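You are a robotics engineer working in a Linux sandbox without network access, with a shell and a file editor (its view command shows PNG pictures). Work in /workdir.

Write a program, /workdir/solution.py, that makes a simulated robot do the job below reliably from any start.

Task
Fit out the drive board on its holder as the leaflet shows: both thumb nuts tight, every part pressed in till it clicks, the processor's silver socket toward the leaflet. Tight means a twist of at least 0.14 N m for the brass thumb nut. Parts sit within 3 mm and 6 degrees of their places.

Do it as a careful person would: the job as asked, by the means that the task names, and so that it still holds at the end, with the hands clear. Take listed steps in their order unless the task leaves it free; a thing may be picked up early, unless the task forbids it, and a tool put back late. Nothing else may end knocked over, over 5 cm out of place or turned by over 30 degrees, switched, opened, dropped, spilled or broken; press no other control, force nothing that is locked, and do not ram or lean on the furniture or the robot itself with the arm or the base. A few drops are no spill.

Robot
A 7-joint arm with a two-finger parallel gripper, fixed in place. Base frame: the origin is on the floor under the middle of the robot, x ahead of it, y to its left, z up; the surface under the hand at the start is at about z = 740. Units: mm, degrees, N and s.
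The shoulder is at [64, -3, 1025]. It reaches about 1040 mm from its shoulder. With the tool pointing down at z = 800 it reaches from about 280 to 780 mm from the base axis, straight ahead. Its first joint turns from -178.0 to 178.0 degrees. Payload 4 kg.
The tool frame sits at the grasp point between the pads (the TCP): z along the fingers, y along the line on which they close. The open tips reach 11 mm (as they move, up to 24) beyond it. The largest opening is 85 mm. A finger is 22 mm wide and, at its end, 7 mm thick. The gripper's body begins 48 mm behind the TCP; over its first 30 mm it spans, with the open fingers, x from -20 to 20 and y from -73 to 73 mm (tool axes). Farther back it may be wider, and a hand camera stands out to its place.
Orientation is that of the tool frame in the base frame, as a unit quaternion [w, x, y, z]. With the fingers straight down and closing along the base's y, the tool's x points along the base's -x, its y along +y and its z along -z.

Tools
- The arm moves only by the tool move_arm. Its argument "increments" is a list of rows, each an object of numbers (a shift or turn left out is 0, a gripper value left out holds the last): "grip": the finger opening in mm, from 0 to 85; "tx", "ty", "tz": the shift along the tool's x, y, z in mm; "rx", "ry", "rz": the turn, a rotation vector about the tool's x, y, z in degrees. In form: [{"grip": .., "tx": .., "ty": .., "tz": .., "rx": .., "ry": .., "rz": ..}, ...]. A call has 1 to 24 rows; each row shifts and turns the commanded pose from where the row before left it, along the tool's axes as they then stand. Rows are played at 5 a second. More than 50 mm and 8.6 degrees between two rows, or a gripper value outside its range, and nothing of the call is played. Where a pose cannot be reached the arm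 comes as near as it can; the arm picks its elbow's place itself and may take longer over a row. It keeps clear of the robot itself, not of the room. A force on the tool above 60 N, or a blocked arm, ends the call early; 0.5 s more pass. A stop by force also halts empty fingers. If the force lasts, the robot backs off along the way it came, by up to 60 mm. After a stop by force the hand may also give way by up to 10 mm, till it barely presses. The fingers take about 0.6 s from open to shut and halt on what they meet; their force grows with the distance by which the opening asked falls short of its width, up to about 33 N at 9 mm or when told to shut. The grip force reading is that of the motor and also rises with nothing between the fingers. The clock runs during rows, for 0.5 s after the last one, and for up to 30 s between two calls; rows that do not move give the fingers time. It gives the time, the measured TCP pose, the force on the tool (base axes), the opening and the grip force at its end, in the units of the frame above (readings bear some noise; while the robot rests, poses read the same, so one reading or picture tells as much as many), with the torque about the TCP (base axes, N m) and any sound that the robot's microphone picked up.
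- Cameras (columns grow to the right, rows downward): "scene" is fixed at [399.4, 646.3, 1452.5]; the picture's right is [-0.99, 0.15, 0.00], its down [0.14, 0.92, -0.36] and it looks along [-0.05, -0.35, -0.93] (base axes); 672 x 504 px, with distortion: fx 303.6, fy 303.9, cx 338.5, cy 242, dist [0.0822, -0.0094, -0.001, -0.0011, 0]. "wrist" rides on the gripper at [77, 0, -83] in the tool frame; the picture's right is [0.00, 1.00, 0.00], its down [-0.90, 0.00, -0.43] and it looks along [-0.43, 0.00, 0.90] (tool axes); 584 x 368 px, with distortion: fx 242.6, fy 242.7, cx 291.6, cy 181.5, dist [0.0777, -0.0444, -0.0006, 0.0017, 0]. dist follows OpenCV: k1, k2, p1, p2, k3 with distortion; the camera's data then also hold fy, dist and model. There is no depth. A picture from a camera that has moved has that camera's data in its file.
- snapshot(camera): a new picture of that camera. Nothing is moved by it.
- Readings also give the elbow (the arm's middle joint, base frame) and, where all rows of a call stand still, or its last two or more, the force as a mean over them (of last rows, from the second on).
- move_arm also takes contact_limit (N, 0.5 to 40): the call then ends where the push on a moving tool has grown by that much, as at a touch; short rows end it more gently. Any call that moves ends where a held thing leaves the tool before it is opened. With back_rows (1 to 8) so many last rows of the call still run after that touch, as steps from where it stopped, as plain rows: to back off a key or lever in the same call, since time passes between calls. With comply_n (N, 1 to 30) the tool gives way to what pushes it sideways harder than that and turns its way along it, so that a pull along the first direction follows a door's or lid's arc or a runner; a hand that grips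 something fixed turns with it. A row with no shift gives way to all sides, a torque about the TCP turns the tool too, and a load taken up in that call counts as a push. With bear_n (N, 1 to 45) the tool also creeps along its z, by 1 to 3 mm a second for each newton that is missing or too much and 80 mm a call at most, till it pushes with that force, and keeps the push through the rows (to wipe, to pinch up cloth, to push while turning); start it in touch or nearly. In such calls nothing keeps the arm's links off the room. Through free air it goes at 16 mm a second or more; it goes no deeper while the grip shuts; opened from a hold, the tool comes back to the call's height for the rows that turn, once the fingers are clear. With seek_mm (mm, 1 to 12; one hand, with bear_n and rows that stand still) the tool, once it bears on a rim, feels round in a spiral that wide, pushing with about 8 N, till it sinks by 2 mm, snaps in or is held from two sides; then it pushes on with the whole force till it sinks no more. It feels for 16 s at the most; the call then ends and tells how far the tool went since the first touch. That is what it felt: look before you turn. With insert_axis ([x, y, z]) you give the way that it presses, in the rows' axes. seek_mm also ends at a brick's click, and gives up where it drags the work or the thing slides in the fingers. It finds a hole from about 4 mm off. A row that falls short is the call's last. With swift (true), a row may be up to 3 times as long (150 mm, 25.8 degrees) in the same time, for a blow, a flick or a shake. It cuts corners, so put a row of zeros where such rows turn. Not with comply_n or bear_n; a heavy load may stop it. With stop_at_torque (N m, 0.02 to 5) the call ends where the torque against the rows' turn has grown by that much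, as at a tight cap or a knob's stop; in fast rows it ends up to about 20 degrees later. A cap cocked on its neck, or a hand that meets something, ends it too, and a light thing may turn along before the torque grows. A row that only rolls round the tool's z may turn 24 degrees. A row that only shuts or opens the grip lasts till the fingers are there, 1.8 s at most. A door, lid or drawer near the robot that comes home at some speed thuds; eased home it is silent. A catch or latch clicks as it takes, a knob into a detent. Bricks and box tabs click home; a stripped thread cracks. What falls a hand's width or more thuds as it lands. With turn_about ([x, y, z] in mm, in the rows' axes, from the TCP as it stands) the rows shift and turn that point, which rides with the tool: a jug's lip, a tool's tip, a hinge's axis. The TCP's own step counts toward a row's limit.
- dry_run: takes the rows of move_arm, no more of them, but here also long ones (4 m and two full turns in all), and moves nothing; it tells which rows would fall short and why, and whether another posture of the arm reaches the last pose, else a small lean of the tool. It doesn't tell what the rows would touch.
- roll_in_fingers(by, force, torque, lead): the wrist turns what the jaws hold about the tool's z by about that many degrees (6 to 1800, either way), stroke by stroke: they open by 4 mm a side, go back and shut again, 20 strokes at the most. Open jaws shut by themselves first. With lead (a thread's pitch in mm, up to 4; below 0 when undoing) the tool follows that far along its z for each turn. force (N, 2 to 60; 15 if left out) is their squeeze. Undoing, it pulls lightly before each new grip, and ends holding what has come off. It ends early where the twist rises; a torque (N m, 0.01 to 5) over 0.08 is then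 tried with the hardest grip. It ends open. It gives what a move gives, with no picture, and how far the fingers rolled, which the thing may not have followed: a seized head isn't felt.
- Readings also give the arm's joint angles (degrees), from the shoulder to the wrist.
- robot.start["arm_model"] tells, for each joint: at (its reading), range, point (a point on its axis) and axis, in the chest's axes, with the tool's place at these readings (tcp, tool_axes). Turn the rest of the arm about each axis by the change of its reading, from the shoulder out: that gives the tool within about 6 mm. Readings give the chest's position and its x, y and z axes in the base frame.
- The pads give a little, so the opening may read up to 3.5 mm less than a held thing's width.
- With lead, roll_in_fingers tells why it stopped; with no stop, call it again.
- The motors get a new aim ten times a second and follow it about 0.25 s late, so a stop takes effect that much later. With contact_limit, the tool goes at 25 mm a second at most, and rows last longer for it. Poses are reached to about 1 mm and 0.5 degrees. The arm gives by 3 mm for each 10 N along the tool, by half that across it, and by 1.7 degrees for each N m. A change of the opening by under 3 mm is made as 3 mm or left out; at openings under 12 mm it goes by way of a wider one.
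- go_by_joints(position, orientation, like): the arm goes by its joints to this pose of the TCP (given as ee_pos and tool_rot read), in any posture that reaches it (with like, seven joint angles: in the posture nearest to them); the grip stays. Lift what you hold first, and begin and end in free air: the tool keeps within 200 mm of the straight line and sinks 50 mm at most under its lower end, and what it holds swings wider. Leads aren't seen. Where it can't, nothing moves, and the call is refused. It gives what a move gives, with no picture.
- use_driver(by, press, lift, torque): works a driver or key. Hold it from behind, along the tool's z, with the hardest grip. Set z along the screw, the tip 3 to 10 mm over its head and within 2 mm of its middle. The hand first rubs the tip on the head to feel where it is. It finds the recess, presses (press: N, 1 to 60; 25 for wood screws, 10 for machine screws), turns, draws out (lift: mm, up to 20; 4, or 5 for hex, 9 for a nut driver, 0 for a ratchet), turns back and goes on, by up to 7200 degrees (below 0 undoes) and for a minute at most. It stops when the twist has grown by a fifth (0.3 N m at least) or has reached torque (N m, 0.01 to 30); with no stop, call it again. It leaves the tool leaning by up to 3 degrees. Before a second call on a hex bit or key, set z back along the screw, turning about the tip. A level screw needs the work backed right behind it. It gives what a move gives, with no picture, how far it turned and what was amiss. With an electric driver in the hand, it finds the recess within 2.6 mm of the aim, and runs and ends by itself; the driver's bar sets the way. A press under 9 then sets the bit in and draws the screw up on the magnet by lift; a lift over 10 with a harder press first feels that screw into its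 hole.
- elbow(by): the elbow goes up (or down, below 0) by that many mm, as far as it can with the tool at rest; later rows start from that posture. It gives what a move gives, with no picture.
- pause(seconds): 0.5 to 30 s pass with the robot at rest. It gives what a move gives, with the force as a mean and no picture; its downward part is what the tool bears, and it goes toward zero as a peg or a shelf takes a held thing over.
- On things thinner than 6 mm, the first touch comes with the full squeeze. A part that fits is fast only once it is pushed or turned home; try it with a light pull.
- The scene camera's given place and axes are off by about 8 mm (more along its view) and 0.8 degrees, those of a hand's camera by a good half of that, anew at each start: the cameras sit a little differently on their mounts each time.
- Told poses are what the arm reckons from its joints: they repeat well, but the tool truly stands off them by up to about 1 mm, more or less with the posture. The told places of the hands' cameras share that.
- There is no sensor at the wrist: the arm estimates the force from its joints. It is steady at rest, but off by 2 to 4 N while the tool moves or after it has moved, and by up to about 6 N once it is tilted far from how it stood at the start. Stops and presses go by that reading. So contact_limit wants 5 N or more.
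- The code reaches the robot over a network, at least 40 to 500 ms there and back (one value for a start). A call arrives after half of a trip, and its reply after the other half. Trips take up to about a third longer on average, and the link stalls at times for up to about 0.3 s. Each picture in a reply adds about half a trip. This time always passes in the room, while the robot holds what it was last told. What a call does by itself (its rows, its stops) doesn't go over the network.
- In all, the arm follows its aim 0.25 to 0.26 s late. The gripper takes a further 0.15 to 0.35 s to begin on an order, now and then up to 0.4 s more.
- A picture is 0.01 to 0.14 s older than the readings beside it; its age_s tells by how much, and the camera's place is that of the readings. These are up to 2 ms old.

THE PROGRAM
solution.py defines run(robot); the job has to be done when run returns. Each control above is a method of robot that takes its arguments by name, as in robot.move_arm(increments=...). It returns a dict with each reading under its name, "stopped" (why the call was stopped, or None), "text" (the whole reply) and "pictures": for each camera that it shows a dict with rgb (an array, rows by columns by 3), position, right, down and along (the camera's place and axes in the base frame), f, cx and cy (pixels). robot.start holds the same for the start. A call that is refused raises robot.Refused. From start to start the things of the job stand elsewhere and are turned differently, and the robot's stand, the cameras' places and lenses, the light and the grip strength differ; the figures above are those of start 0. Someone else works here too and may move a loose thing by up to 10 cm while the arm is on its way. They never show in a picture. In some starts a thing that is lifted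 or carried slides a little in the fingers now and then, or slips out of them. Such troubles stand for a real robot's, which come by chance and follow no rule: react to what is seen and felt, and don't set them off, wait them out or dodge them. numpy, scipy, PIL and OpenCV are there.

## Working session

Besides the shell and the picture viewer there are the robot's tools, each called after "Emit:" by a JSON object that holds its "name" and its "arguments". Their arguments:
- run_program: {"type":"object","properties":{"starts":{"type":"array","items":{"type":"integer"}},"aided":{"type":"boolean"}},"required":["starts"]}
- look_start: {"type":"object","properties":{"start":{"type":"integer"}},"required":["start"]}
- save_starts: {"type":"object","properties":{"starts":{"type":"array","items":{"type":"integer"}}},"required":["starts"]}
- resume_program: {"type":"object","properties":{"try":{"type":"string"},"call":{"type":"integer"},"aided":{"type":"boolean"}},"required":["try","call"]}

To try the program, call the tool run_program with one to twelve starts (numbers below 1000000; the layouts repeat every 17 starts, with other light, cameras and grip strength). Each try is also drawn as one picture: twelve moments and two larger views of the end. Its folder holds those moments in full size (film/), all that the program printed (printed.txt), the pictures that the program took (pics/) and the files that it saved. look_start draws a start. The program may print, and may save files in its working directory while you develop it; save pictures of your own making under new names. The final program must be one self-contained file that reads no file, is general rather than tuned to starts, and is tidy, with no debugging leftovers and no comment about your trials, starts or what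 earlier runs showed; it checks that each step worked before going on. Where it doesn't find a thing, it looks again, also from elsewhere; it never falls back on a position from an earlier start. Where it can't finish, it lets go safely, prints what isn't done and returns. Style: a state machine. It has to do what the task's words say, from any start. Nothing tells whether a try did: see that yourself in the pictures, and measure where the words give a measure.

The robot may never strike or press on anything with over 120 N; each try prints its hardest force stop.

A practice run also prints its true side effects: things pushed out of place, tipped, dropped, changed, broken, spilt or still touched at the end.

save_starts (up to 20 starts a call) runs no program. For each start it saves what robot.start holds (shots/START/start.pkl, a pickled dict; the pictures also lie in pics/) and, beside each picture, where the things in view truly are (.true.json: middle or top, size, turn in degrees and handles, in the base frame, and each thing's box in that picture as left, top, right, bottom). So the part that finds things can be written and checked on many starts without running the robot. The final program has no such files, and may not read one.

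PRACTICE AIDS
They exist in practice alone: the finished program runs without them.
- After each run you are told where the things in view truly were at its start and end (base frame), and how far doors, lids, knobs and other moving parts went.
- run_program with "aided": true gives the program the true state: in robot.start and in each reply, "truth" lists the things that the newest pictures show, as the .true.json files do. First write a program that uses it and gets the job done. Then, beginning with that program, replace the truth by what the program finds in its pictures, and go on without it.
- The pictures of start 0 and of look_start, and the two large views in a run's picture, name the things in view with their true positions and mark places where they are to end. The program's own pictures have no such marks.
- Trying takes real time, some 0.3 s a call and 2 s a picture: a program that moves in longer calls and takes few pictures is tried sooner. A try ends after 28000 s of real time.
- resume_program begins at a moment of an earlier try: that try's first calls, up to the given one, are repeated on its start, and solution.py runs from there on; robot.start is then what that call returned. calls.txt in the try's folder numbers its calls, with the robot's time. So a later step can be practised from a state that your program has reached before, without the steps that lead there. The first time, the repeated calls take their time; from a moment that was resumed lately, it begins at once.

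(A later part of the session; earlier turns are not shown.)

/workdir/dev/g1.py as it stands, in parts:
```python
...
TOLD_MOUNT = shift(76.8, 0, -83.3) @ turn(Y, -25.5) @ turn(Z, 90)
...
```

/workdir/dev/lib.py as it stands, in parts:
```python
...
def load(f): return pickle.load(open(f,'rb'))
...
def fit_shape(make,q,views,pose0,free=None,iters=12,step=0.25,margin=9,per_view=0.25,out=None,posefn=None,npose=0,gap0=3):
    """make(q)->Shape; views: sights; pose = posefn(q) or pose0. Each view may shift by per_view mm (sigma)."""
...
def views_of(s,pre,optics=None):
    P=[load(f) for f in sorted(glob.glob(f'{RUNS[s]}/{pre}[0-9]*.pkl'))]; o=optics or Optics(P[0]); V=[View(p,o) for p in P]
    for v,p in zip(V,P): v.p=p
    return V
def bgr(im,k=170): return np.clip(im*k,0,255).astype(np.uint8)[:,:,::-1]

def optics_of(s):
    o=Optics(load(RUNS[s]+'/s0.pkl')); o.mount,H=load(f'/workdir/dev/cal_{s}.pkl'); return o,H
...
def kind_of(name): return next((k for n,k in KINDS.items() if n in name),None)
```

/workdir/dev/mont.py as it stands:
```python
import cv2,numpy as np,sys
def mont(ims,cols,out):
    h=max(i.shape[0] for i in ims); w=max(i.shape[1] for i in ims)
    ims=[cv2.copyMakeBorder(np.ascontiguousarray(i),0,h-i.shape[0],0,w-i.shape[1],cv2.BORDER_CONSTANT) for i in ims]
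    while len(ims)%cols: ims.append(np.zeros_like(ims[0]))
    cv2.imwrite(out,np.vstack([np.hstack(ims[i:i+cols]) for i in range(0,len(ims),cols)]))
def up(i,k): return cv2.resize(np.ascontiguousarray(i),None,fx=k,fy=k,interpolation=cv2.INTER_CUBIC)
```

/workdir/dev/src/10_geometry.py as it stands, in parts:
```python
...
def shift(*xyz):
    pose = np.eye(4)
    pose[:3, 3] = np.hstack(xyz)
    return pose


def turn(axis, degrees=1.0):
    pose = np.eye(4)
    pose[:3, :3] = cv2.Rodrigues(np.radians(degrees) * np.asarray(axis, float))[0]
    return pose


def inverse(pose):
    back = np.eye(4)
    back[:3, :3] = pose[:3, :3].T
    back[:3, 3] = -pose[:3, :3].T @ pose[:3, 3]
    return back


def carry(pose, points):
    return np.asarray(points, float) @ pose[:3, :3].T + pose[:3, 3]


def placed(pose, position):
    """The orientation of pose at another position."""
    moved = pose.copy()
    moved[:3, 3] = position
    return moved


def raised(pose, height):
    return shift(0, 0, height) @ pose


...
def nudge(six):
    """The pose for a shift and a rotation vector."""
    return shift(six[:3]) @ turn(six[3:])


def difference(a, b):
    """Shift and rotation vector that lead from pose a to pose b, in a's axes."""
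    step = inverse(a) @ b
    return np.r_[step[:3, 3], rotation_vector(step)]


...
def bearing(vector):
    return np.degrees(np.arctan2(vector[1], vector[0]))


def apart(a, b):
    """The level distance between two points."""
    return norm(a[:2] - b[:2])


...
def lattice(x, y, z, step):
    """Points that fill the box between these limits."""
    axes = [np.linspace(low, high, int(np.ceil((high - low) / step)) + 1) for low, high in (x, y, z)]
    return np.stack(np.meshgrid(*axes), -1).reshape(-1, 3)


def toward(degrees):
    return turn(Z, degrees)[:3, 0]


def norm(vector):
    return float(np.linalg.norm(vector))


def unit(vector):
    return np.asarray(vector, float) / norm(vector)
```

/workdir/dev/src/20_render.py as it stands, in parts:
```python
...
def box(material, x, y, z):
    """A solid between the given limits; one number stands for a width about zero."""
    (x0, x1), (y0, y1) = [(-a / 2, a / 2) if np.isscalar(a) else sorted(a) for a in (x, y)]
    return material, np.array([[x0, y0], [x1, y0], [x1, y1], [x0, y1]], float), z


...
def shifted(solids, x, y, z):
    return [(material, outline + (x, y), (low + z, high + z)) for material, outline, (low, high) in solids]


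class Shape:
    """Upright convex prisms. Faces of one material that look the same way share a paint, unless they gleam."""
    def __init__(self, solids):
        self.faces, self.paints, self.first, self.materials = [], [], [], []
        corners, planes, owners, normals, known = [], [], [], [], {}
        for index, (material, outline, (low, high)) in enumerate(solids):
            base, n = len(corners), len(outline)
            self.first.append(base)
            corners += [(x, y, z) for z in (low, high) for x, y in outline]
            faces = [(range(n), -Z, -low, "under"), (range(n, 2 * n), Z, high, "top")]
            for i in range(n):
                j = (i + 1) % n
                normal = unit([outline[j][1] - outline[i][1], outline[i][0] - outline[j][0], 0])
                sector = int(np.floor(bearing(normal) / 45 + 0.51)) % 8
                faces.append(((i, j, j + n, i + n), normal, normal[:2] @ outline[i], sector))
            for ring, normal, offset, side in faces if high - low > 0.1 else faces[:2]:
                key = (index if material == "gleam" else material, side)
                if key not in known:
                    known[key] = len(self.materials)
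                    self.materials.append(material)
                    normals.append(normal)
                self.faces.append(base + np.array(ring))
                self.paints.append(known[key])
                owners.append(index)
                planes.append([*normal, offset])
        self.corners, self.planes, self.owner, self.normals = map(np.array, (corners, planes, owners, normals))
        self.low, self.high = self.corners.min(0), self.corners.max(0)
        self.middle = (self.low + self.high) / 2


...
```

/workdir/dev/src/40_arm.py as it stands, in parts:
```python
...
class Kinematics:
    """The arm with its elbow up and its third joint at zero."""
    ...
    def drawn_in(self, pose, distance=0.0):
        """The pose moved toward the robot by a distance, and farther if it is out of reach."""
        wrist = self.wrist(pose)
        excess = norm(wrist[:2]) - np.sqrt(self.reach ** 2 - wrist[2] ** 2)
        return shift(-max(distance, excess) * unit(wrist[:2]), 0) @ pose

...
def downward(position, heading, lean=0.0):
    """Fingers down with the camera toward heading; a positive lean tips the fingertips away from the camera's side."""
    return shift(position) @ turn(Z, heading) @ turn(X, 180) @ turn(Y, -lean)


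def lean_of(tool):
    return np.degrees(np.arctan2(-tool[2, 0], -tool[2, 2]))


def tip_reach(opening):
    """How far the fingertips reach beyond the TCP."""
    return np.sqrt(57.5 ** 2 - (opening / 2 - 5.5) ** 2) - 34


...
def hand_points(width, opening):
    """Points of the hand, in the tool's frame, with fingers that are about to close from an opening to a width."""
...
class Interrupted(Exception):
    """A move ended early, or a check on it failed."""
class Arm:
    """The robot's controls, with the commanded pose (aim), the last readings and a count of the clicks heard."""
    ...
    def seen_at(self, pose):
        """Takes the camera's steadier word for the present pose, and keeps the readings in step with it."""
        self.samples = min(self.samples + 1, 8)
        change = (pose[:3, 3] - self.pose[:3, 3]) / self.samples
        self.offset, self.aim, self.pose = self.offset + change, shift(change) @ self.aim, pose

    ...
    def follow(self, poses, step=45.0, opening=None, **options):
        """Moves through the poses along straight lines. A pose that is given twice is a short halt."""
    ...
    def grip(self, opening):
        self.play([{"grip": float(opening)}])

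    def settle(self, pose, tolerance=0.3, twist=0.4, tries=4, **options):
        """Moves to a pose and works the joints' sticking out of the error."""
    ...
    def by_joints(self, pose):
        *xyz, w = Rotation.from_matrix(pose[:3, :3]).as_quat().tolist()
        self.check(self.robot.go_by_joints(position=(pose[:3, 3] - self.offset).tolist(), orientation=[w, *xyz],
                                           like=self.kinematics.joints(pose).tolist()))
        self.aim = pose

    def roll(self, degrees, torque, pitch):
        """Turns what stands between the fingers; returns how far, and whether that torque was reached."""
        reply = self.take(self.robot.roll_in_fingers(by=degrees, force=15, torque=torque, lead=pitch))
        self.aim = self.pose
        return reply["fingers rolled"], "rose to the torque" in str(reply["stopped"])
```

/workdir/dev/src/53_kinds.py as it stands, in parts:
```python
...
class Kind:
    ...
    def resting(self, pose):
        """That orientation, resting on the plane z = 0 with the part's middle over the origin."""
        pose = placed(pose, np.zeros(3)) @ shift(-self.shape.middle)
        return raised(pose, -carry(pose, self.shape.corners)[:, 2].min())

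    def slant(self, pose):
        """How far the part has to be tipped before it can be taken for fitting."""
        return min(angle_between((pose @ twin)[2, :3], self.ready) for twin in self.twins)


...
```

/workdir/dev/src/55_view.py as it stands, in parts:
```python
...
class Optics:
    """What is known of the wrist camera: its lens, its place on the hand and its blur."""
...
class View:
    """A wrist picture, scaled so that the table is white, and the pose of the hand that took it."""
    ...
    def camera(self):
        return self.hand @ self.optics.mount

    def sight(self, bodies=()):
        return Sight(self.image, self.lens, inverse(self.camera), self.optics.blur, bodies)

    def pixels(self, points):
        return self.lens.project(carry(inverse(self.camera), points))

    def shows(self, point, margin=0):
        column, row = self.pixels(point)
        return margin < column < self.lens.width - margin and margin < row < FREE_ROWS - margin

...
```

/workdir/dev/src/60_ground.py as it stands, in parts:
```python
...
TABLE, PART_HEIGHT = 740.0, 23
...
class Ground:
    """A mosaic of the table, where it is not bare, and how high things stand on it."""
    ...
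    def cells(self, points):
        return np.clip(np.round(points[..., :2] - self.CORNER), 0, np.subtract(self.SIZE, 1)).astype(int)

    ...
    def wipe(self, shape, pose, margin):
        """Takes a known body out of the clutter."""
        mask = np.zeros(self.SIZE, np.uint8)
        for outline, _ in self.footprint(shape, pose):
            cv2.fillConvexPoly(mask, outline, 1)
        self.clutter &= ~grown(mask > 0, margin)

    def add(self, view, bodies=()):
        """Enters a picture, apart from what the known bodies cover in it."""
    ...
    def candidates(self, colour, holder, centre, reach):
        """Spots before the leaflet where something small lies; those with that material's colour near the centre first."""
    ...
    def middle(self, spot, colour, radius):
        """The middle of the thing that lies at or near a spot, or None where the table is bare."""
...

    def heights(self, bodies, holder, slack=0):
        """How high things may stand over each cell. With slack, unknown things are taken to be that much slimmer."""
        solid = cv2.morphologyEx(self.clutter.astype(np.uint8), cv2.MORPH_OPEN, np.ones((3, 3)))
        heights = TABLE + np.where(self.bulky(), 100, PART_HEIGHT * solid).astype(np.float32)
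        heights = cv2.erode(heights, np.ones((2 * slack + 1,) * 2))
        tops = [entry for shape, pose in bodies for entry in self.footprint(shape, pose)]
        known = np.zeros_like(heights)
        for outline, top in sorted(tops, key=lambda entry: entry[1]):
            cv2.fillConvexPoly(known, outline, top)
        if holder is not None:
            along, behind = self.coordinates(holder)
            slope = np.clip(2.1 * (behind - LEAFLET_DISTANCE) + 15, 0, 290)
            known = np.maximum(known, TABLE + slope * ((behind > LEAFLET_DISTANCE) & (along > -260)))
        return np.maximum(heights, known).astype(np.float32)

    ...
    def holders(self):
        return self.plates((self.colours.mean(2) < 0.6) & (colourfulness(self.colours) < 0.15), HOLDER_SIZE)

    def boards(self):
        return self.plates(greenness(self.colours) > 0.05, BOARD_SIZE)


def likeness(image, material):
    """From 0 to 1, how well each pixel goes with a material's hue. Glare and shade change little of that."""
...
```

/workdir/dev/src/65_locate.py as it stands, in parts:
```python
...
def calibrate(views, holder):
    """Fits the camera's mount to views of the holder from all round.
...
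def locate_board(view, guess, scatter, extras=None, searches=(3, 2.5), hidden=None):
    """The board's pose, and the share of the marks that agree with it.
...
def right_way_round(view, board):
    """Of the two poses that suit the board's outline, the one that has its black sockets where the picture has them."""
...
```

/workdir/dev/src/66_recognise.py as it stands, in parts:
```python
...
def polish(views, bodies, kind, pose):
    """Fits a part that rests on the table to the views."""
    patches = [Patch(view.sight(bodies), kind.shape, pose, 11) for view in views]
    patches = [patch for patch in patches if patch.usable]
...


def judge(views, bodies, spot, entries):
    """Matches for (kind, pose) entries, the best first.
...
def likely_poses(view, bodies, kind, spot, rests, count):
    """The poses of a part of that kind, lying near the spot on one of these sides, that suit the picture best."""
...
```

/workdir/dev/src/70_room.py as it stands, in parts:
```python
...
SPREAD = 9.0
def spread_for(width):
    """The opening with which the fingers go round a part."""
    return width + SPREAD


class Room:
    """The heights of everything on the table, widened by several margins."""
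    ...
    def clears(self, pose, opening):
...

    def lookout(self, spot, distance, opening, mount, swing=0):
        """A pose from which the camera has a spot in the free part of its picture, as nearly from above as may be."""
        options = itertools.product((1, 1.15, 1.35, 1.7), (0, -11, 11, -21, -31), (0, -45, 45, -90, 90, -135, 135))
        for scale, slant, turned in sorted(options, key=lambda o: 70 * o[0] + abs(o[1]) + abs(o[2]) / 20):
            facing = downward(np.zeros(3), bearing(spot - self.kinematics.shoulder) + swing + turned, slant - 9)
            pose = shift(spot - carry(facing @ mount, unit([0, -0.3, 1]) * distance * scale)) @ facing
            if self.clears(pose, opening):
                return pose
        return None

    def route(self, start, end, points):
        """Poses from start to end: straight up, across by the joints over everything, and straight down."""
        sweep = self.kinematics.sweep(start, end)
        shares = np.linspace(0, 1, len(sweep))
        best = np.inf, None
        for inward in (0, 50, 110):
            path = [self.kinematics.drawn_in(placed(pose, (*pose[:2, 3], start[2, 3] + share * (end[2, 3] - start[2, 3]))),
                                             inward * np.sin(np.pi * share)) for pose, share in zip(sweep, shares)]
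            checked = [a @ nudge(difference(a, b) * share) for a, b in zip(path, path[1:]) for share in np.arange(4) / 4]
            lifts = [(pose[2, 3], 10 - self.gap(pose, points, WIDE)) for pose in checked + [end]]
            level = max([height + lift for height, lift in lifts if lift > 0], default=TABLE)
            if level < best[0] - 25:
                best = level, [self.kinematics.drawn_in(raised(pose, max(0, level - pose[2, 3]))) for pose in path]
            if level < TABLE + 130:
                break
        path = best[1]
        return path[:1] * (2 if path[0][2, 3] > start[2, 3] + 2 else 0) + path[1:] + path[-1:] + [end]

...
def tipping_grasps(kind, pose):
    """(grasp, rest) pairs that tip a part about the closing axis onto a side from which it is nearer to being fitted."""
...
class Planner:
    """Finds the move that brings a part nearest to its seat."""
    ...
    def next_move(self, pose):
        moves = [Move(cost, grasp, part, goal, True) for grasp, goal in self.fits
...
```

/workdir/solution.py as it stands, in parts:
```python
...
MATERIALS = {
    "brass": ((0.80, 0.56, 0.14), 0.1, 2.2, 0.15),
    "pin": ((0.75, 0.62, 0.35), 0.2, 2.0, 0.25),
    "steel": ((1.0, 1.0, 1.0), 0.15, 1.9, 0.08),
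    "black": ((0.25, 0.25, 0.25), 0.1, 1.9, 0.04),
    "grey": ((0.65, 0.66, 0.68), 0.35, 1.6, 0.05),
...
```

```bash
cd /workdir/dev
python3 - <<'E'
p='src/70_room.py'; s=open(p).read()
a=s.index("    def lookout("); b=s.index("    def route(")
s=s[:a]+'''    def lookout(self, spot, distance, opening, mount, like=None, swing=0):
        """A pose from which the camera has a spot in the free part of its picture.

        It is turned like the given pose if that can be, and otherwise looks as nearly from above as may be."""
        outward = bearing(spot - self.kinematics.shoulder) + swing
        options = [(70 * scale + abs(slant) + abs(turned) / 20, scale, downward(np.zeros(3), outward + turned, slant - 9), 0.3)
                   for scale in (1, 1.15, 1.35, 1.7) for slant in (0, -11, 11, -21, -31) for turned in range(-135, 136, 45)]
        if like is not None:
            options += [(scale - rise, scale, placed(like, np.zeros(3)), rise)
                        for scale in (1, 1.1, 1.25, 1.45) for rise in (0.25, 0.15, 0.08)]
        for _, scale, facing, rise in sorted(options, key=lambda option: option[0]):
            pose = shift(spot - carry(facing @ mount, unit([0, -rise, 1]) * distance * scale)) @ facing
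            if self.clears(pose, opening):
                return pose
        raise Interrupted("there is no room to look at a place")

'''+s[b:]
open(p,'w').write(s)
E
cat > src/80_job.py <<'E'
# ---------------------------------------------------------------------------
# The job, as a state machine: each state is a method that returns the next state
# ---------------------------------------------------------------------------

# Places on the table to look at, as distance and bearings from the shoulder.
SURVEYS = (((560, (56, 22, -12)), (780, (-10, 15, 40, 62)), (340, (50, -5))),
           ((450, (-25, 5, 35, 70)), (670, (72, 48, 26, 3, -22)), (860, (-5, 18, 40))))
# Heading, height and lean of the hand for the views of the holder.
ROUND_THE_HOLDER = ((-135, 170, 0), (-45, 170, 0), (45, 170, 0), (135, 170, 0), (135, 70, 0), (45, 70, 0), (-45, 70, 0),
                    (-135, 70, 0), (-90, 90, 25), (-90, 90, -35), (90, 90, -35), (90, 90, 25))
CLOSE_UP, WIDE_VIEW, SURVEY_VIEW = 155, 240, 340
GREATEST_FLAW = 0.75
NUT_TORQUE, NUT_PITCH = 0.2, 0.8
PICKS_PER_STEP, MISHAPS_PER_STEP = 12, 10


def ring(radius, count):
    return [radius * toward(360 * index / count) for index in range(count)]


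class GiveUp(Exception):
    """The present step can't be done."""


class Job:
    def __init__(self, robot):
        self.robot, self.arm = robot, Arm(robot)
        self.optics = Optics(robot.start["pictures"]["wrist"])
        self.ground, self.surveyed, self.surveys = Ground(), [], 0
        self.holder = self.board = None
        self.todo, self.done = list(STEPS), []
        self.known = []
        self.part = self.last_seen = self.close_up = self.move = self.hold = None
        self.picks = self.mishaps = 0
        self.room = self.map_room()

    def run(self):
        state = self.begin
        while state:
            try:
                state = state()
            except (Interrupted, self.robot.Refused) as trouble:
                print(f"Interrupted: {trouble}")
                self.mishaps += 1
                state = self.recover if self.mishaps < MISHAPS_PER_STEP else self.finish
            except GiveUp as reason:
                print(f"Giving up: {reason}")
                state = self.finish

    # What is where

    @property
    def step(self):
        return self.todo[0]

    @property
    def seat(self):
        if self.step.kind is BOARDS:
            return raised(self.holder, POST_TOP + BOARD_THICKNESS)
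        return self.board @ self.step.seat

    def furniture(self):
        return [(shape, pose) for shape, pose in ((HOLDER, self.holder), (BOARD, self.board)) if pose is not None]

    def bodies(self):
        return self.furniture() + [(step.kind.shape, self.board @ step.seat) for step in self.done[1:]]

    def bodies_near(self, spot):
        return [(shape, pose) for shape, pose in self.furniture() if apart(pose[:3, 3], spot) < 190]

    def map_room(self, slack=0):
        return Room(self.arm.kinematics, self.ground, self.ground.heights(self.bodies(), self.holder, slack))

    # Getting about and looking

    def travel(self, pose, opening=None):
        points = hand_points(round(self.arm.opening), round(max(opening or 0, self.arm.opening)))
        if self.hold is not None:
            points = np.vstack([points, carry(self.hold, self.step.kind.shape.corners), self.held_bulk()])
        self.arm.follow(self.room.route(self.arm.aim, pose, points) + [pose], opening=opening)
        error = difference(self.arm.pose, pose)
        if norm(error[:3]) > 8 or norm(error[3:]) > 4:
            raise Interrupted("the arm fell short of a pose")

    def held_bulk(self):
        shape = self.step.kind.shape
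        return carry(self.hold, lattice(*zip(shape.low, shape.high), 25))

    def look(self):
        view = View(self.robot.snapshot(camera="wrist")["pictures"]["wrist"], self.optics)
        self.arm.seen_at(view.hand)
        return view

    def look_at(self, spot, distance, opening=None, **how):
        self.travel(self.room.lookout(spot, distance, round(opening or self.arm.opening), self.optics.mount, **how), opening)
        return self.look()

    def note(self, view):
        self.ground.add(view, self.bodies())
        self.room = self.map_room()
        return view

    def look_over_table(self):
        for distance, bearings in SURVEYS[self.surveys % len(SURVEYS)]:
            for angle in bearings:
                spot = np.array([*(self.arm.kinematics.shoulder + distance * toward(angle))[:2], TABLE])
                self.surveyed.append(self.look_at(spot, SURVEY_VIEW))
                self.ground.add(self.surveyed[-1], self.bodies())
        self.surveys += 1
        self.room = self.map_room()

    # States: getting to know the table

    def begin(self):
        above = self.arm.pose[:3, 3]
        self.arm.by_joints(downward((*above[:2], TABLE + 270), bearing(above - self.arm.kinematics.shoulder)))
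        return self.survey

    def survey(self):
        if self.surveys >= 3:
            raise GiveUp("the holder is not to be seen")
        self.look_over_table()
        return self.measure_holder if self.ground.holders() else self.survey

    def measure_holder(self):
        holder = self.ground.holders()[0]
        if holder[0, 1] < 0:
            holder = holder @ turn(Z, 180)
        self.holder, views = holder, []
        self.ground.wipe(HOLDER, holder, 8)
        self.room = self.map_room()
        for heading, height, lean in ROUND_THE_HOLDER:
            pose = downward(holder[:3, 3] + height * Z, bearing(holder[:3, 3] - self.arm.kinematics.shoulder) + heading, lean)
            if self.room.clears(pose, 85):
                self.travel(pose)
                views.append(self.look())
        self.holder, error = calibrate(views + [view for view in self.surveyed if view.shows(holder[:3, 3], -20)], holder)
        if len(views) < 6 or error > 0.6:
            self.holder, self.optics.mount = None, TOLD_MOUNT
            return self.survey
        self.ground = Ground()
        for view in self.surveyed + views[:4]:
            self.ground.add(view, self.bodies())
        self.ground.wipe(HOLDER, self.holder, 4)
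        self.room = self.map_room()
        return self.find

    # States: finding the step's part

    def find(self):
        if self.step.kind is BOARDS:
            return self.find_board
        for spot in self.leads():
            self.part = self.examine(spot)
            if self.part is not None:
                self.last_seen = carry(self.part, self.step.kind.shape.middle)
                return self.plan
        raise GiveUp(f"the {self.step.name} is not to be seen")

    def find_board(self):
        if self.board is not None:
            last, self.board = self.board, None
            self.note(self.look_at(last[:3, 3], SURVEY_VIEW))
        for _ in range(3):
            for guess in self.ground.boards():
                view = self.look_at(guess[:3, 3], WIDE_VIEW)
                pose, _ = locate_board(view, raised(guess, BOARD_THICKNESS), (8, 8, 1, 1, 1, 4), searches=(12, 5))
                pose, share = locate_board(view, right_way_round(view, pose), (2, 2, 1, 0.3, 0.3, 1))
                if share > 0.55:
                    self.part = self.board = pose
                    self.ground.wipe(BOARD, pose, 6)
                    self.note(view)
                    return self.plan
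            self.look_over_table()
        raise GiveUp("the board is not to be seen")

    def leads(self):
        """Places where the part may lie, the likeliest first. When they run out, the table is looked over again."""
        kind = self.step.kind
        if self.last_seen is not None:
            yield self.last_seen
            for swing in (0, 90):
                self.note(self.look_at(self.last_seen, WIDE_VIEW + 40, swing=swing))
        yield from [spot for spot, other in self.known if other is kind]
        centre, reach = (self.holder[:3, 3], 340) if self.last_seen is None else (self.last_seen, 130)
        for attempt in range(3):
            tried = [spot for spot, other in self.known if other is not kind and attempt == 0]
            for _ in range(8 + 8 * (kind.colour in ("black", "white"))):
                spots = [spot for spot in self.ground.candidates(kind.colour, self.holder, centre, reach)
                         if all(apart(spot, other) > 16 for other in tried)]
                if not spots:
                    break
                tried.append(spots[0])
                yield spots[0]
            self.look_over_table()
            reach = 340

    def examine(self, spot):
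        """Looks closely at a spot; returns the pose of the step's part if that is what lies there."""
        kind = self.step.kind
        self.known = [(place, other) for place, other in self.known if apart(place, spot) > 12]
        view = self.close_up = self.note(self.look_at(np.array([*spot[:2], TABLE]), CLOSE_UP))
        spot = self.ground.middle(spot, kind.colour, norm(kind.shape.high - kind.shape.low) / 2)
        if spot is None:
            return None
        rivals = {step.kind for step in self.todo} - {kind}
        match = recognise(view, self.bodies_near(spot), spot, kind, [k for k in rivals if self.ground.hints(spot, k.colour)])
        if match is None or match.flaw > GREATEST_FLAW:
            return None
        if match.kind is not kind:
            self.known.append((spot, match.kind))
            return None
        return match.pose

    # States: taking it

    def plan(self):
        self.picks += 1
        if self.picks > PICKS_PER_STEP:
            raise GiveUp(f"the {self.step.name} won't go in")
        self.move = self.choose_move()
        if not self.move.to_seat:
            self.note(self.look_at(self.move.goal[:3, 3], WIDE_VIEW))
            self.move = self.choose_move()
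        return self.pick

    def choose_move(self):
        kind = self.step.kind
        self.ground.wipe(kind.shape, self.part, 5)
        for slack in (0, 2, 5):
            self.room = self.map_room(slack)
            move = Planner(self.room, kind, self.seat, self.holder).next_move(self.part)
            if move:
                return move
        raise GiveUp(f"there is no way to take the {self.step.name}")

    def pick(self):
        kind, grasp, part = self.step.kind, self.move.grasp, self.move.part
        view = self.look_at(carry(part, kind.shape.middle), WIDE_VIEW - 50 if kind is BOARDS else CLOSE_UP,
                            spread_for(grasp.width), like=part @ grasp.tool)
        part = self.still_there(view, part)
        if part is None:
            return self.find
        tool = part @ grasp.tool
        self.travel(raised(tool, 24))
        if np.ptp(carry(part, kind.shape.corners)[:, 2]) < 8:
            lift = self.feel_table(tool, grasp.width)
            tool, part = raised(tool, lift), raised(part, lift)
        else:
            self.arm.settle(tool, 0.3 if self.move.to_seat else 0.6, contact_limit=12)
            if self.arm.pose[2, 3] > tool[2, 3] + 2:
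                raise Interrupted("the fingers stand on something")
        self.arm.grip(grasp.width - 4)
        self.arm.grip(0)
        if abs(self.arm.opening - grasp.width) > (2 if self.move.to_seat else 4):
            raise Interrupted(f"the fingers did not close on the {self.step.name}")
        self.hold = nudge(difference(self.arm.pose, tool) * (1, 0, 1, 0, 1, 0)) @ inverse(grasp.tool)
        self.move = self.move._replace(part=part)
        if kind is BOARDS:
            self.board = None
            self.room = self.map_room()
        return self.align if self.move.to_seat else self.set_down

    def still_there(self, view, part):
        """The part's pose as the last look before the grasp shows it; None if it has been moved."""
        kind = self.step.kind
        if kind is BOARDS:
            pose, share = locate_board(view, part, (2, 2, 1, 0.3, 0.3, 1))
            return pose if share > 0.5 else None
        spot = carry(part, kind.shape.middle)
        bodies = self.bodies_near(spot)
        pose = polish([view], bodies, kind, part)
        matches = judge([view], bodies, np.array([*spot[:2], TABLE]), [(kind, pose)])
        if not matches or matches[0].flaw > 1 or norm(difference(part, pose)[:3]) > 3.5:
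            return None
        return pose if -view.camera[2, 2] > 0.8 else polish([view, self.close_up], bodies, kind, part)

    def feel_table(self, tool, width):
        """Lowers the open fingers round a flat part till they touch the table, and lifts them just off it.

        Returns how much higher than expected the table is."""
        lowest = carry(tool, hand_points(width, width))[:, 2].min() - TABLE
        self.arm.settle(raised(tool, 3), 0.5, contact_limit=12)
        self.arm.rise(-6, step=2)
        touch = self.arm.pose[2, 3] + (tip_reach(width) - tip_reach(spread_for(width))) * -tool[2, 2]
        lift = touch + lowest - tool[2, 3]
        if abs(lift) > 2.5:
            raise Interrupted("the fingers stand on something")
        self.arm.rise(touch + lowest - self.arm.aim[2, 3])
        return lift

    # States: leaving it on the table

    def set_down(self):
        self.leave(self.move.goal)
        return self.find

    def leave(self, goal):
        tool = goal @ inverse(self.hold)
        self.travel(raised(tool, 24))
        self.arm.settle(raised(tool, 3), 1, 1, contact_limit=15)
        self.arm.rise(-4, step=2)
        self.last_seen = carry(goal, self.step.kind.shape.middle)
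        if self.step.kind is BOARDS:
            self.board = goal
        self.let_go()

    def let_go(self, spare=SPREAD):
        self.hold = None
        self.arm.grip(min(self.arm.opening + spare, 85))
        self.room = self.map_room()

    # States: fitting it

    def align(self):
        """Looks at the seat, and at the part in the fingers, from the posture in which it will go in."""
        kind = self.step.kind
        tool = self.move.goal @ inverse(self.hold)
        if kind is BOARDS:
            self.travel(raised(tool, 35))
            view = self.look()
            pose, share = locate_board(view, view.hand @ self.hold, (4, 4, 4, 3, 3, 1), searches=(14, 6, 2.5))
            if share > 0.4:
                self.hold = inverse(view.hand) @ pose
            return self.insert
        goal = inverse(self.board) @ self.move.goal
        view = self.look_at(self.seat[:3, 3], CLOSE_UP, like=tool)
        board, share = locate_board(view, self.board, (1.5, 1.5, 0.5, 0.1, 0.1, 0.2), self.standing())
        if share > 0.4:
            self.board = board
        self.move = self.move._replace(goal=self.board @ goal)
        return self.insert

    def standing(self):
        """The solids of the fitted parts, by their sockets."""
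        return {tuple(step.seat[:2, 3].astype(int)): shifted(step.kind.shape.solids, *step.seat[:3, 3]) for step in self.done[1:]}

    def insert(self):
        """Tries the part on its seat with a light push, there and at places close by, till it sinks in."""
        kind = self.step.kind
        tool = self.move.goal @ inverse(self.hold)
        self.travel(raised(tool, kind.entry + 10))
        for offset in [np.zeros(3)] + ring(0.9, 6) + ring(1.8, 10):
            self.arm.settle(shift(offset) @ raised(tool, kind.entry + 2), 0.25, 0.15 if kind is BOARDS else 0.4)
            self.arm.rise(-7, step=3.5)
            if self.arm.pose[2, 3] - tool[2, 3] < kind.entry - 2.3:
                return {BOARDS: self.lay_board, NUTS: self.tighten}.get(kind, self.press)
            self.arm.rise(7)
        raise Interrupted(f"the {self.step.name} does not find its seat")

    def height(self):
        """How far the held part is over its seat."""
        return (self.arm.pose @ self.hold)[2, 3] - self.move.goal[2, 3]

    def push(self, force, deepest):
        """Pushes down till it clicks, the force is reached, or the aim is down at that level; returns whether it clicked."""
        clicks = self.arm.clicks
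        while self.arm.clicks == clicks and self.arm.force[2] < force - 1.5 and self.arm.aim[2, 3] > deepest + 0.1:
            self.arm.rise(-min(5, (force - self.arm.force[2]) / 1.6, self.arm.aim[2, 3] - deepest), step=2.5)
        return self.arm.clicks > clicks

    def ease(self):
        """Takes the push off."""
        self.arm.rise(max(0, self.arm.pose[2, 3] - self.arm.aim[2, 3] - 0.5))

    def lay_board(self):
        self.arm.rise(-self.step.kind.entry + 5 - 3, step=3)
        if self.height() > 3:
            raise Interrupted("the board sticks on the studs")
        self.ease()
        self.board = self.seat
        self.let_go()
        view = self.look_at(self.board[:3, 3], WIDE_VIEW - 40)
        board, share = locate_board(view, self.board, (2, 2, 2, 2, 2, 1))
        error = difference(self.seat, board)
        if share < 0.5 or norm(error[:3]) > 2.5 or norm(error[3:]) > 2:
            self.board = board
            raise Interrupted("the board is not down on its posts")
        self.board = self.seat @ nudge(error * (1, 1, 0, 0, 0, 1))
        return self.next_step

    def tighten(self):
        """Runs the nut down its stud till the twist rises, and tries that twist again."""
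        tool = self.move.goal @ inverse(self.hold)
        self.arm.rise(tool[2, 3] + 2 - self.arm.aim[2, 3], step=2.5)
        height, turned = self.height(), 0
        self.ease()
        for _ in range(8):
            self.hold = None
            rolled, tight = self.arm.roll(720, NUT_TORQUE, NUT_PITCH)
            turned += rolled
            if tight and rolled < 20 and turned > 360:
                return self.next_step
            self.arm.settle(raised(tool, max(0, height - NUT_PITCH * turned / 360)), 0.4)
        raise GiveUp(f"the {self.step.name} does not get tight")

    def press(self):
        """Presses the part home: in the grip, and with the shut fingertips if that gives no click."""
        kind, goal = self.step.kind, self.move.goal
        tool = goal @ inverse(self.hold)
        clicked = self.push(20, tool[2, 3] - 14)
        self.ease()
        self.let_go(6)
        if not clicked:
            tips = downward(carry(goal, (0, 0, kind.shape.high[2] + tip_reach(0))), bearing(goal[:3, 1]) + 180)
            self.travel(raised(tips, 25))
            self.arm.grip(0)
            self.arm.settle(raised(tips, 5), 0.5)
            clicked = self.push(33, tips[2, 3] - 24)
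            self.ease()
            if not clicked:
                raise GiveUp(f"the {self.step.name} does not click")
        return self.next_step

    def next_step(self):
        self.done.append(self.todo.pop(0))
        print(f"Fitted: {self.done[-1].name}")
        self.part = self.last_seen = None
        self.picks = self.mishaps = 0
        self.room = self.map_room()
        return self.find if self.todo else self.finish

    # States: when something has gone wrong, and the end

    def recover(self):
        """Puts what is still held back where it came from, and starts the step anew."""
        if self.hold is not None and self.arm.opening > 2:
            self.leave(self.move.part)
        else:
            if self.hold is not None:
                self.last_seen = self.arm.pose[:3, 3]
            self.let_go()
        self.arm.rise(30)
        return self.survey if self.holder is None else self.find

    def finish(self):
        try:
            if self.hold is not None:
                self.leave(self.move.part)
            self.arm.move(self.arm.kinematics.drawn_in(raised(self.arm.aim, 60)))
            self.travel(downward(self.arm.kinematics.shoulder + 420 * toward(45) - 60 * Z, 45), 85)
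        except (Interrupted, self.robot.Refused) as trouble:
            print(f"Interrupted: {trouble}")
        print("Not done: " + ", ".join(step.name for step in self.todo) if self.todo else "All steps are done.")


def run(robot):
    Job(robot).run()
E
python3 - <<'E'
p='/workdir/dev/src/20_render.py'; s=open(p).read()
s=s.replace("        self.faces, self.paints, self.first, self.materials = [], [], [], []\n","        self.solids, self.faces, self.paints, self.first, self.materials = solids, [], [], [], []\n")
open(p,'w').write(s)
p='/workdir/dev/src/60_ground.py'; s=open(p).read()
s=s.replace("    def heights(self, bodies, holder",'''    def hints(self, spot, colour):
        """Whether some of a material's colour shows at a spot."""
        row, column = np.maximum(self.cells(spot) - 10, 0)
        return likeness(self.colours[row:row + 21, column:column + 21], colour).mean() > 0.04

    def heights(self, bodies, holder''')
open(p,'w').write(s)
p='/workdir/dev/src/66_recognise.py'; s=open(p).read()
s=s.rstrip('\n')+'''


def recognise(view, bodies, spot, kind, rivals):
    """The best match for what lies at a spot: a part of that kind on any side, or a rival on its usual side."""
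    entries = (likely_poses(view, bodies, kind, spot, kind.rests[:1], 3) + likely_poses(view, bodies, kind, spot, kind.rests[1:], 1)
               + [entry for rival in rivals for entry in likely_poses(view, bodies, rival, spot, rival.rests[:1], 1)])
    matches = judge([view], bodies, spot, entries) if entries else []

    def doubt(match):
        usual = match.kind.slant(match.pose) < 5 or match.pose[2, :3] @ match.kind.rests[0][2, :3] > 0.99
        return match.flaw * (1 if usual else 1.15)

    return min(matches, key=doubt, default=None)


'''
open(p,'w').write(s)
E
cat > w3.py <<'E'
# offline planner test
from lib import *
T=load('targets.pkl'); start=load('/workdir/shots/0/start.pkl'); K=Kinematics(start)
def desc(m):
    a,b=m.part@m.grasp.tool,m.goal@m.grasp.tool
    return '%s(c%.0f w%.0f l%.0f>%.0f)'%('FIT' if m.to_seat else 'put',m.cost,m.grasp.width,lean_of(a),lean_of(b))
for s in map(int,sys.argv[1:]):
    o,H=optics_of(s); g=Ground(); TT=[t for t in T if t[0]==s]; b=raised(TT[0][5],1.6); C=views_of(s,'c',o)
    for v in views_of(s,'s',o)+views_of(s,'h',o)[:4]: g.add(v,[(HOLDER,H)])
    g.wipe(HOLDER,H,4); g.wipe(BOARD,b,6)
    for v in C: g.add(v,[(HOLDER,H),(BOARD,b)])
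    B=raised(H,19.6); done=[]; out=[]; used=set()
    for st in STEPS:
        k=st.kind; t0=time.time()
        if k is BOARDS: pose=b; bodies=[(HOLDER,H),(BOARD,b)]
        else:
            c=[t for t in TT if kind_of(t[2]) is k and t[1] not in used]
            bodies=[(HOLDER,H),(BOARD,B)]+done; done=done+[(k.shape,B@st.seat)]
            if not c: continue
            used.add(c[0][1]); pose=c[0][6]
            pose=shift(*carry(pose,k.shape.middle)[:2],740)@k.resting(pose)
        seq=[]
        for i in range(4):
            g.wipe(k.shape,pose,5)
            for slack in (0,2,5):
                room=Room(K,g,g.heights(bodies,H,slack)); m=Planner(room,k,B@st.seat,H).next_move(pose)
                if m: break
            if not m: seq.append('NONE'); break
            seq.append(desc(m)+('s%d'%slack if slack else '')); pose=m.goal
            if m.to_seat: break
        out.append('%s:%s %.0fs'%(st.name.split()[-1][:4] if 'driver' not in st.name else st.name[:3],' '.join(seq),time.time()-t0))
    print(s,' | '.join(out))
E
export OMP_NUM_THREADS=1; (python3 w3.py 0 1 > o1.txt 2>&1 &  python3 w3.py 4 5 > o2.txt 2>&1; wait); cat o1.txt o2.txt
```

```text
0 boar:FIT(c6 w16 l-1>-0) 0s | nut:put(c-1 w21 l-10>-10) FIT(c-4 w21 l-0>-0) 1s | proc:FIT(c0 w18 l-0>-0) 0s | red:put(c19 w20 l43>-60) FIT(c2 w10 l-0>-0) 0s | whi:put(c15 w20 l43>-60) FIT(c2 w10 l-0>-0) 0s | buzz:FIT(c3 w17 l-0>-0) 0s | rela:put(c10 w19 l43>-47) FIT(c-2 w19 l-0>-0) 1s | fuse:FIT(c-0 w19 l42>-48) 0s | bloc:put(c11 w21 l43>-47) FIT(c-1 w12 l-0>-0) 1s | bloc:put(c9 w21 l37>-53) FIT(c0 w12 l-0>-0) 1s | knob:FIT(c1 w19 l7>7) 0s
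1 boar:FIT(c5 w16 l-1>-0) 0s | nut:put(c8 w21 l-30>-30) FIT(c-4 w21 l-0>-0) 1s | nut:FIT(c-1 w21 l-0>-0) 0s | proc:FIT(c0 w18 l-0>-0) 0s | red:NONE 0s | pur:put(c17 w20 l-20>-20) put(c17 w20 l43>-60) FIT(c2 w10 l-0>-0) 0s | whi:put(c20 w20 l30>30) put(c15 w20 l43>-60) FIT(c2 w10 l-0>-0) 0s | buzz:FIT(c-1 w17 l-0>-0) 0s | rela:put(c7 w19 l-0>-0) put(c9 w19 l43>-47) FIT(c-2 w19 l-0>-0) 1s | fuse:put(c22 w19 l40>40) FIT(c-1 w19 l42>-48) 0s | bloc:put(c32 w22 l30>30) put(c10 w21 l43>-47) FIT(c-1 w12 l-0>-0) 1s | bloc:put(c9 w21 l-47>43) FIT(c0 w12 l-0>-0) 1s | knob:FIT(c-2 w19 l-0>-0) 0s
4 boar:FIT(c11 w30 l-5>-5) 0s | nut:FIT(c-4 w21 l-0>-0) 0s | nut:put(c9 w21 l-30>-30) FIT(c-1 w21 l-0>-0) 1s | proc:FIT(c0 w18 l-0>-0) 0s | red:put(c19 w20 l43>-60) FIT(c6 w10 l-7>-7) 0s | pur:put(c16 w20 l43>-60) FIT(c4 w10 l-0>-0) 0s | whi:put(c16 w20 l43>-60) FIT(c3 w10 l-0>-0) 0s | buzz:FIT(c-1 w17 l-0>-0) 0s | rela:put(c11 w19 l-10>-10) put(c8 w19 l43>-47) FIT(c-2 w19 l-0>-0) 1s | fuse:put(c10 w19 l-0>-0) FIT(c-1 w19 l42>-48) 0s | bloc:put(c17 w21 l20>20) put(c9 w21 l37>-53) FIT(c-1 w12 l-0>-0) 1s | bloc:put(c26 w22 l20>20) put(c9 w21 l-47>43) FIT(c-0 w12 l-0>-0) 1s | knob:FIT(c-2 w19 l-0>-0) 0s
5 boar:FIT(c21 w30 l-25>-25) 0s | nut:FIT(c-4 w21 l-0>-0) 0s | nut:FIT(c-4 w21 l-0>-0) 0s | proc:FIT(c0 w18 l-0>-0) 0s | red:put(c10 w20 l-0>-0) put(c13 w20 l43>-60) FIT(c1 w10 l-0>-0) 1s | pur:put(c17 w20 l43>-60) FIT(c2 w10 l-0>-0) 0s | whi:put(c13 w20 l43>-60) FIT(c2 w10 l-0>-0) 0s | buzz:FIT(c-1 w17 l-0>-0) 0s | rela:put(c7 w19 l-0>-0) put(c9 w19 l43>-47) FIT(c-2 w19 l-0>-0) 1s | fuse:put(c23 w19 l-10>-10) FIT(c-1 w19 l42>-48) 0s | bloc:put(c12 w21 l-47>43) FIT(c-1 w12 l-0>-0) 0s | bloc:put(c9 w21 l-0>-0) put(c9 w21 l43>-47) FIT(c-0 w12 l-0>-0) 1s | knob:FIT(c-2 w19 l-0>-0) 0s
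```

```bash
cd /workdir/dev; export OMP_NUM_THREADS=1; (python3 w3.py 1 2 3 6 7 8 9 > o1.txt 2>&1 &  python3 w3.py 10 11 12 13 14 15 16 > o2.txt 2>&1; wait); cat o1.txt o2.txt | python3 -c "
import sys
for l in sys.stdin:
    s=l.split()[0]; print(s,[p.strip() for p in l.split('|') if 'NONE' in p or ')s' in p or 'boar' in p or p.count('put')>2 or 'Error' in p])"
cat > w4.py <<'E'
from lib import *
T=load('targets.pkl')
s=int(sys.argv[1]); o,H=optics_of(s); g=Ground(); TT=[t for t in T if t[0]==s]; b=raised(TT[0][5],1.6); C=views_of(s,'c',o)
for v in views_of(s,'s',o)+views_of(s,'h',o)[:4]: g.add(v,[(HOLDER,H)])
g.wipe(HOLDER,H,4); g.wipe(BOARD,b,6)
for v in C: g.add(v,[(HOLDER,H),(BOARD,b)])
h=g.heights([(HOLDER,H),(BOARD,raised(H,19.6))],H)-740
im=np.hstack([bgr(g.colours)[100:900,250:1250],cv2.applyColorMap(np.clip(h*2.5,0,255).astype(np.uint8),cv2.COLORMAP_JET)[100:900,250:1250]])
cv2.imwrite('a.png',cv2.resize(im,None,fx=0.8,fy=0.8,interpolation=cv2.INTER_AREA))
E
python3 w4.py 1
```

```text
1 ['1 boar:FIT(c5 w16 l-1>-0) 0s', 'red:NONE 0s']
2 ['2 boar:FIT(c7 w30 l-0>-0) 0s']
3 ['3 boar:FIT(c15 w30 l-15>-15) 0s']
6 ['6 boar:FIT(c7 w30 l0>-0) 0s', 'red:put(c9 w20 l-0>-0) put(c8 w20 l-0>-0) put(c8 w20 l-0>-0) put(c8 w20 l-0>-0) 2s']
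7 ['7 boar:FIT(c5 w16 l-0>-0) 0s']
8 ['8 boar:FIT(c5 w16 l-1>-0) 0s']
9 ['9 boar:FIT(c7 w16 l1>-0) 0s', 'red:put(c8 w20 l0>0) put(c8 w20 l0>0) put(c8 w20 l0>0) put(c8 w20 l0>0) 2s']
10 ['10 boar:FIT(c5 w16 l-0>-0) 0s']
11 ['11 boar:FIT(c19 w16 l20>20) 0s', 'red:put(c9 w20 l-0>-0) put(c8 w20 l0>0) put(c8 w20 l0>0) put(c8 w20 l0>0) 2s', 'pur:put(c16 w20 l-10>-10) put(c8 w20 l0>0) put(c8 w20 l0>0) put(c8 w20 l0>0) 2s', 'fuse:NONE 0s']
12 ['12 boar:FIT(c5 w16 l0>-0) 0s']
13 ['13 boar:FIT(c5 w16 l-0>-0) 0s']
14 ['14 boar:FIT(c5 w16 l-1>-0) 0s', 'red:put(c8 w20 l0>0) put(c8 w20 l0>0) put(c8 w20 l0>0) put(c8 w20 l0>0) 2s']
15 ['15 boar:FIT(c10 w30 l-5>-5) 0s']
16 ['16 boar:FIT(c5 w16 l0>-0) 0s', 'pur:put(c8 w20 l0>0) put(c8 w20 l0>0) put(c8 w20 l0>0) put(c8 w20 l0>0) 1s']
```

View /workdir/dev/a.png

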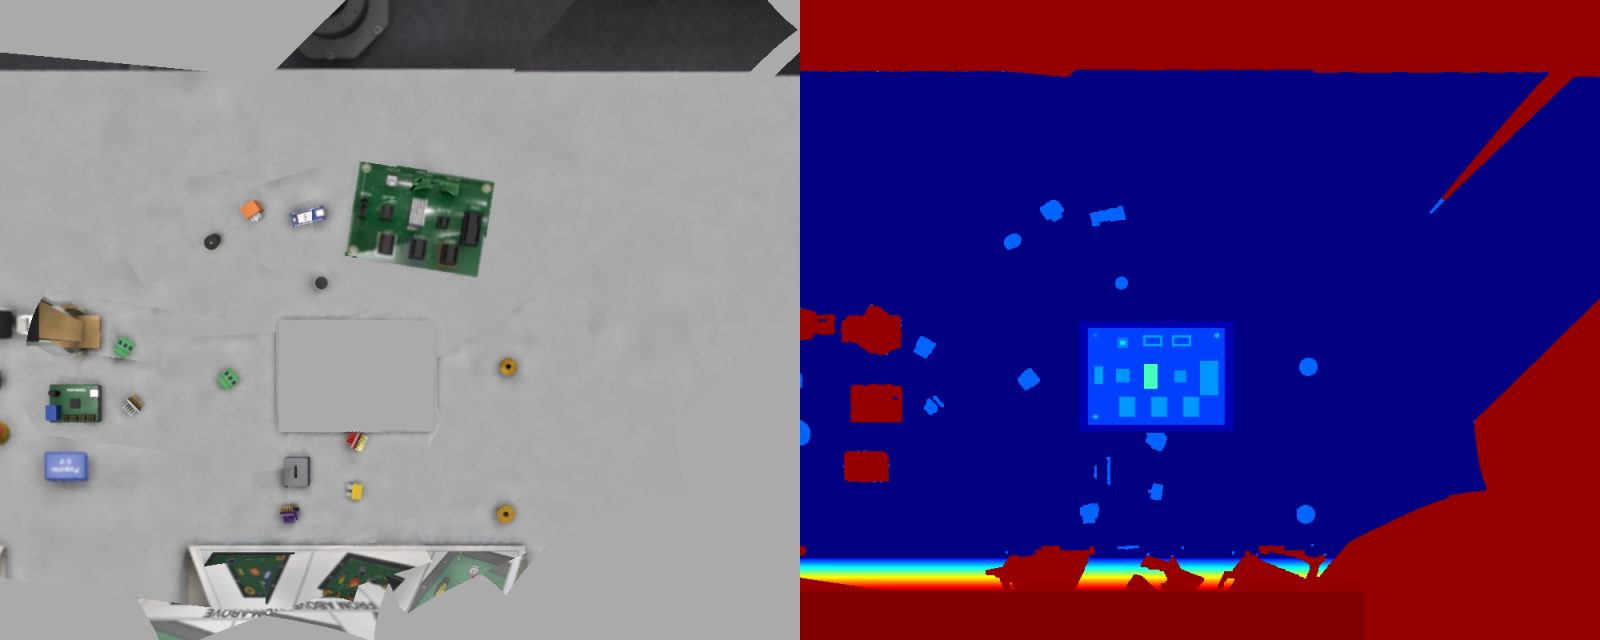

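```bash
cd /workdir/dev; cat > w5.py <<'E'
from lib import *
T=load('targets.pkl'); ims=[]
for s,n in ((6,'red'),(9,'red'),(11,'red'),(14,'red'),(16,'pur'),(0,'red')):
    t=[t for t in T if t[0]==s and n in t[2]][0]; print(s,t[6][2,:3])
for s in (0,1,4,7,11,15):
    o,H=optics_of(s); c=H[:3,3]+[125,-78,5]
    V=[v for v in views_of(s,'c',o)+views_of(s,'h',o) if v.shows(c,18)]
    V.sort(key=lambda v:norm(v.camera[:3,3]-c))
    row=[]
    for v in V[:2]:
        u=v.pixels(c).astype(int); im=np.pad(v.image,((60,60),(60,60),(0,0)))[u[1]:u[1]+120,u[0]:u[0]+120]
        row.append(up(bgr(im),2))
    ims.append(np.vstack(row))
cv2.imwrite('a.png',np.hstack(ims))
E
python3 w5.py
```

```text
6 [-0.97  0.   -0.22]
9 [-0.97  0.   -0.22]
11 [-0.97  0.   -0.22]
14 [-0.97  0.   -0.22]
16 [-0.97  0.   -0.22]
0 [-0.97  0.   -0.22]
```

View /workdir/dev/a.png

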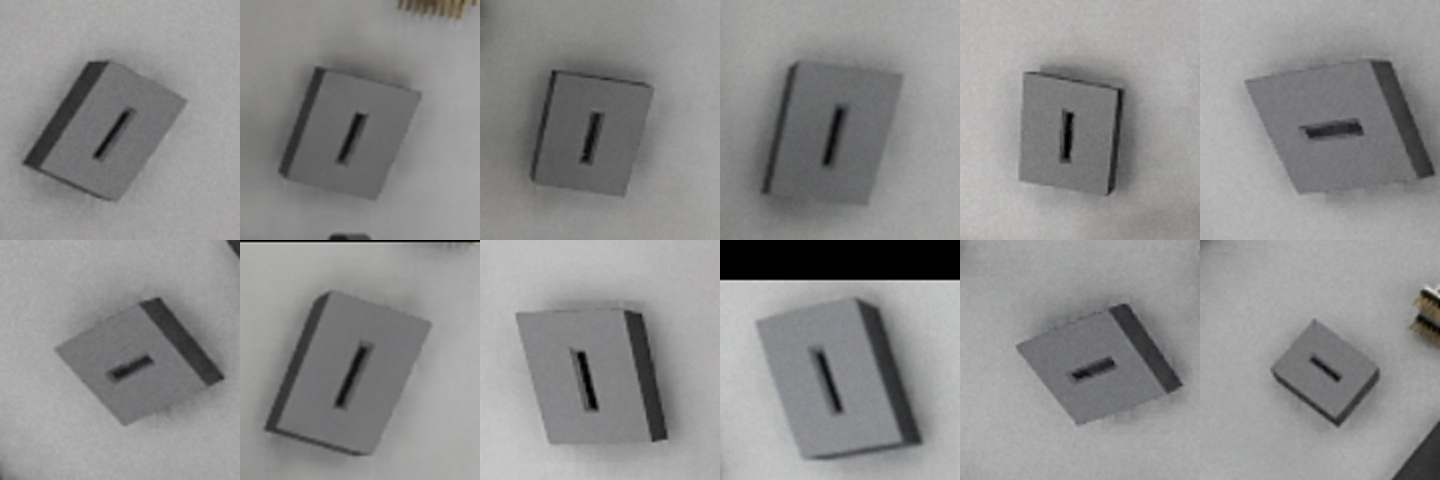

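```bash
cd /workdir/dev; cat > w5.py <<'E'
from lib import *
import lib
MATERIALS['stone']=((0.7,0.7,0.71),0.25,0.7,1.3,0.04)
for s in (1,4,7,11,15,3):
    o,H=optics_of(s); c=H[:3,3]+[125,-78,5]
    V=[v for v in views_of(s,'c',o)+views_of(s,'h',o) if v.shows(c,28)]
    V.sort(key=lambda v:norm(v.camera[:3,3]-c))
    S=[v.sight()._replace(eye=v.sight().eye@H) for v in V[:5]]
    mk=lambda q:Shape([box('stone',q[2],q[3],(0,q[4])),box('black',3,16,(q[4],q[4]+0.02))])
    fit_shape(mk,[78,125,30,36,10],S,None,posefn=lambda q:shift(q[0],q[1],0),iters=16,gap0=4)
T=load('targets.pkl'); start=load('/workdir/shots/0/start.pkl'); K=Kinematics(start)
k=RED_DRIVER
for g,rest in tipping_grasps(k,k.rests[0]):
    P=shift(600,0,740)@k.rests[0]; a=P@g.tool; b=shift(600,0,740)@rest@g.tool; pts=hand_points(g.width,spread_for(g.width))
    print(round(g.cost,1),g.width,round(lean_of(a)),round(lean_of(b)),carry(a,pts)[:,2].min()-740,carry(b,pts)[:,2].min()-740)
E
python3 w5.py
```

```text
cost 450 q [ 75.45 120.34  30.06  36.09   8.01] off 0.29
cost 1037 q [ 75.26 119.98  29.91  35.93   8.34] off 0.14
cost 1054 q [ 74.85 120.39  29.84  35.86   8.6 ] off 0.24
cost 1893 q [ 74.85 123.97  30.85  32.75   5.38] off 0.63
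cost 939 q [ 75.48 124.31  31.26  34.33   4.53] off 0.57
cost 771 q [ 75.21 120.37  29.86  35.99   8.46] off 0.19
8.8 20.3 -60 43 3.085891730368644 1.7999999999999545
8.1 20.3 -66 37 1.8000000000000682 2.344753432908533
7.2 20.3 43 -60 1.8538684274773232 1.7999999999999545
7.0 20.3 37 -66 1.7999999999999545 2.129996724422199
```

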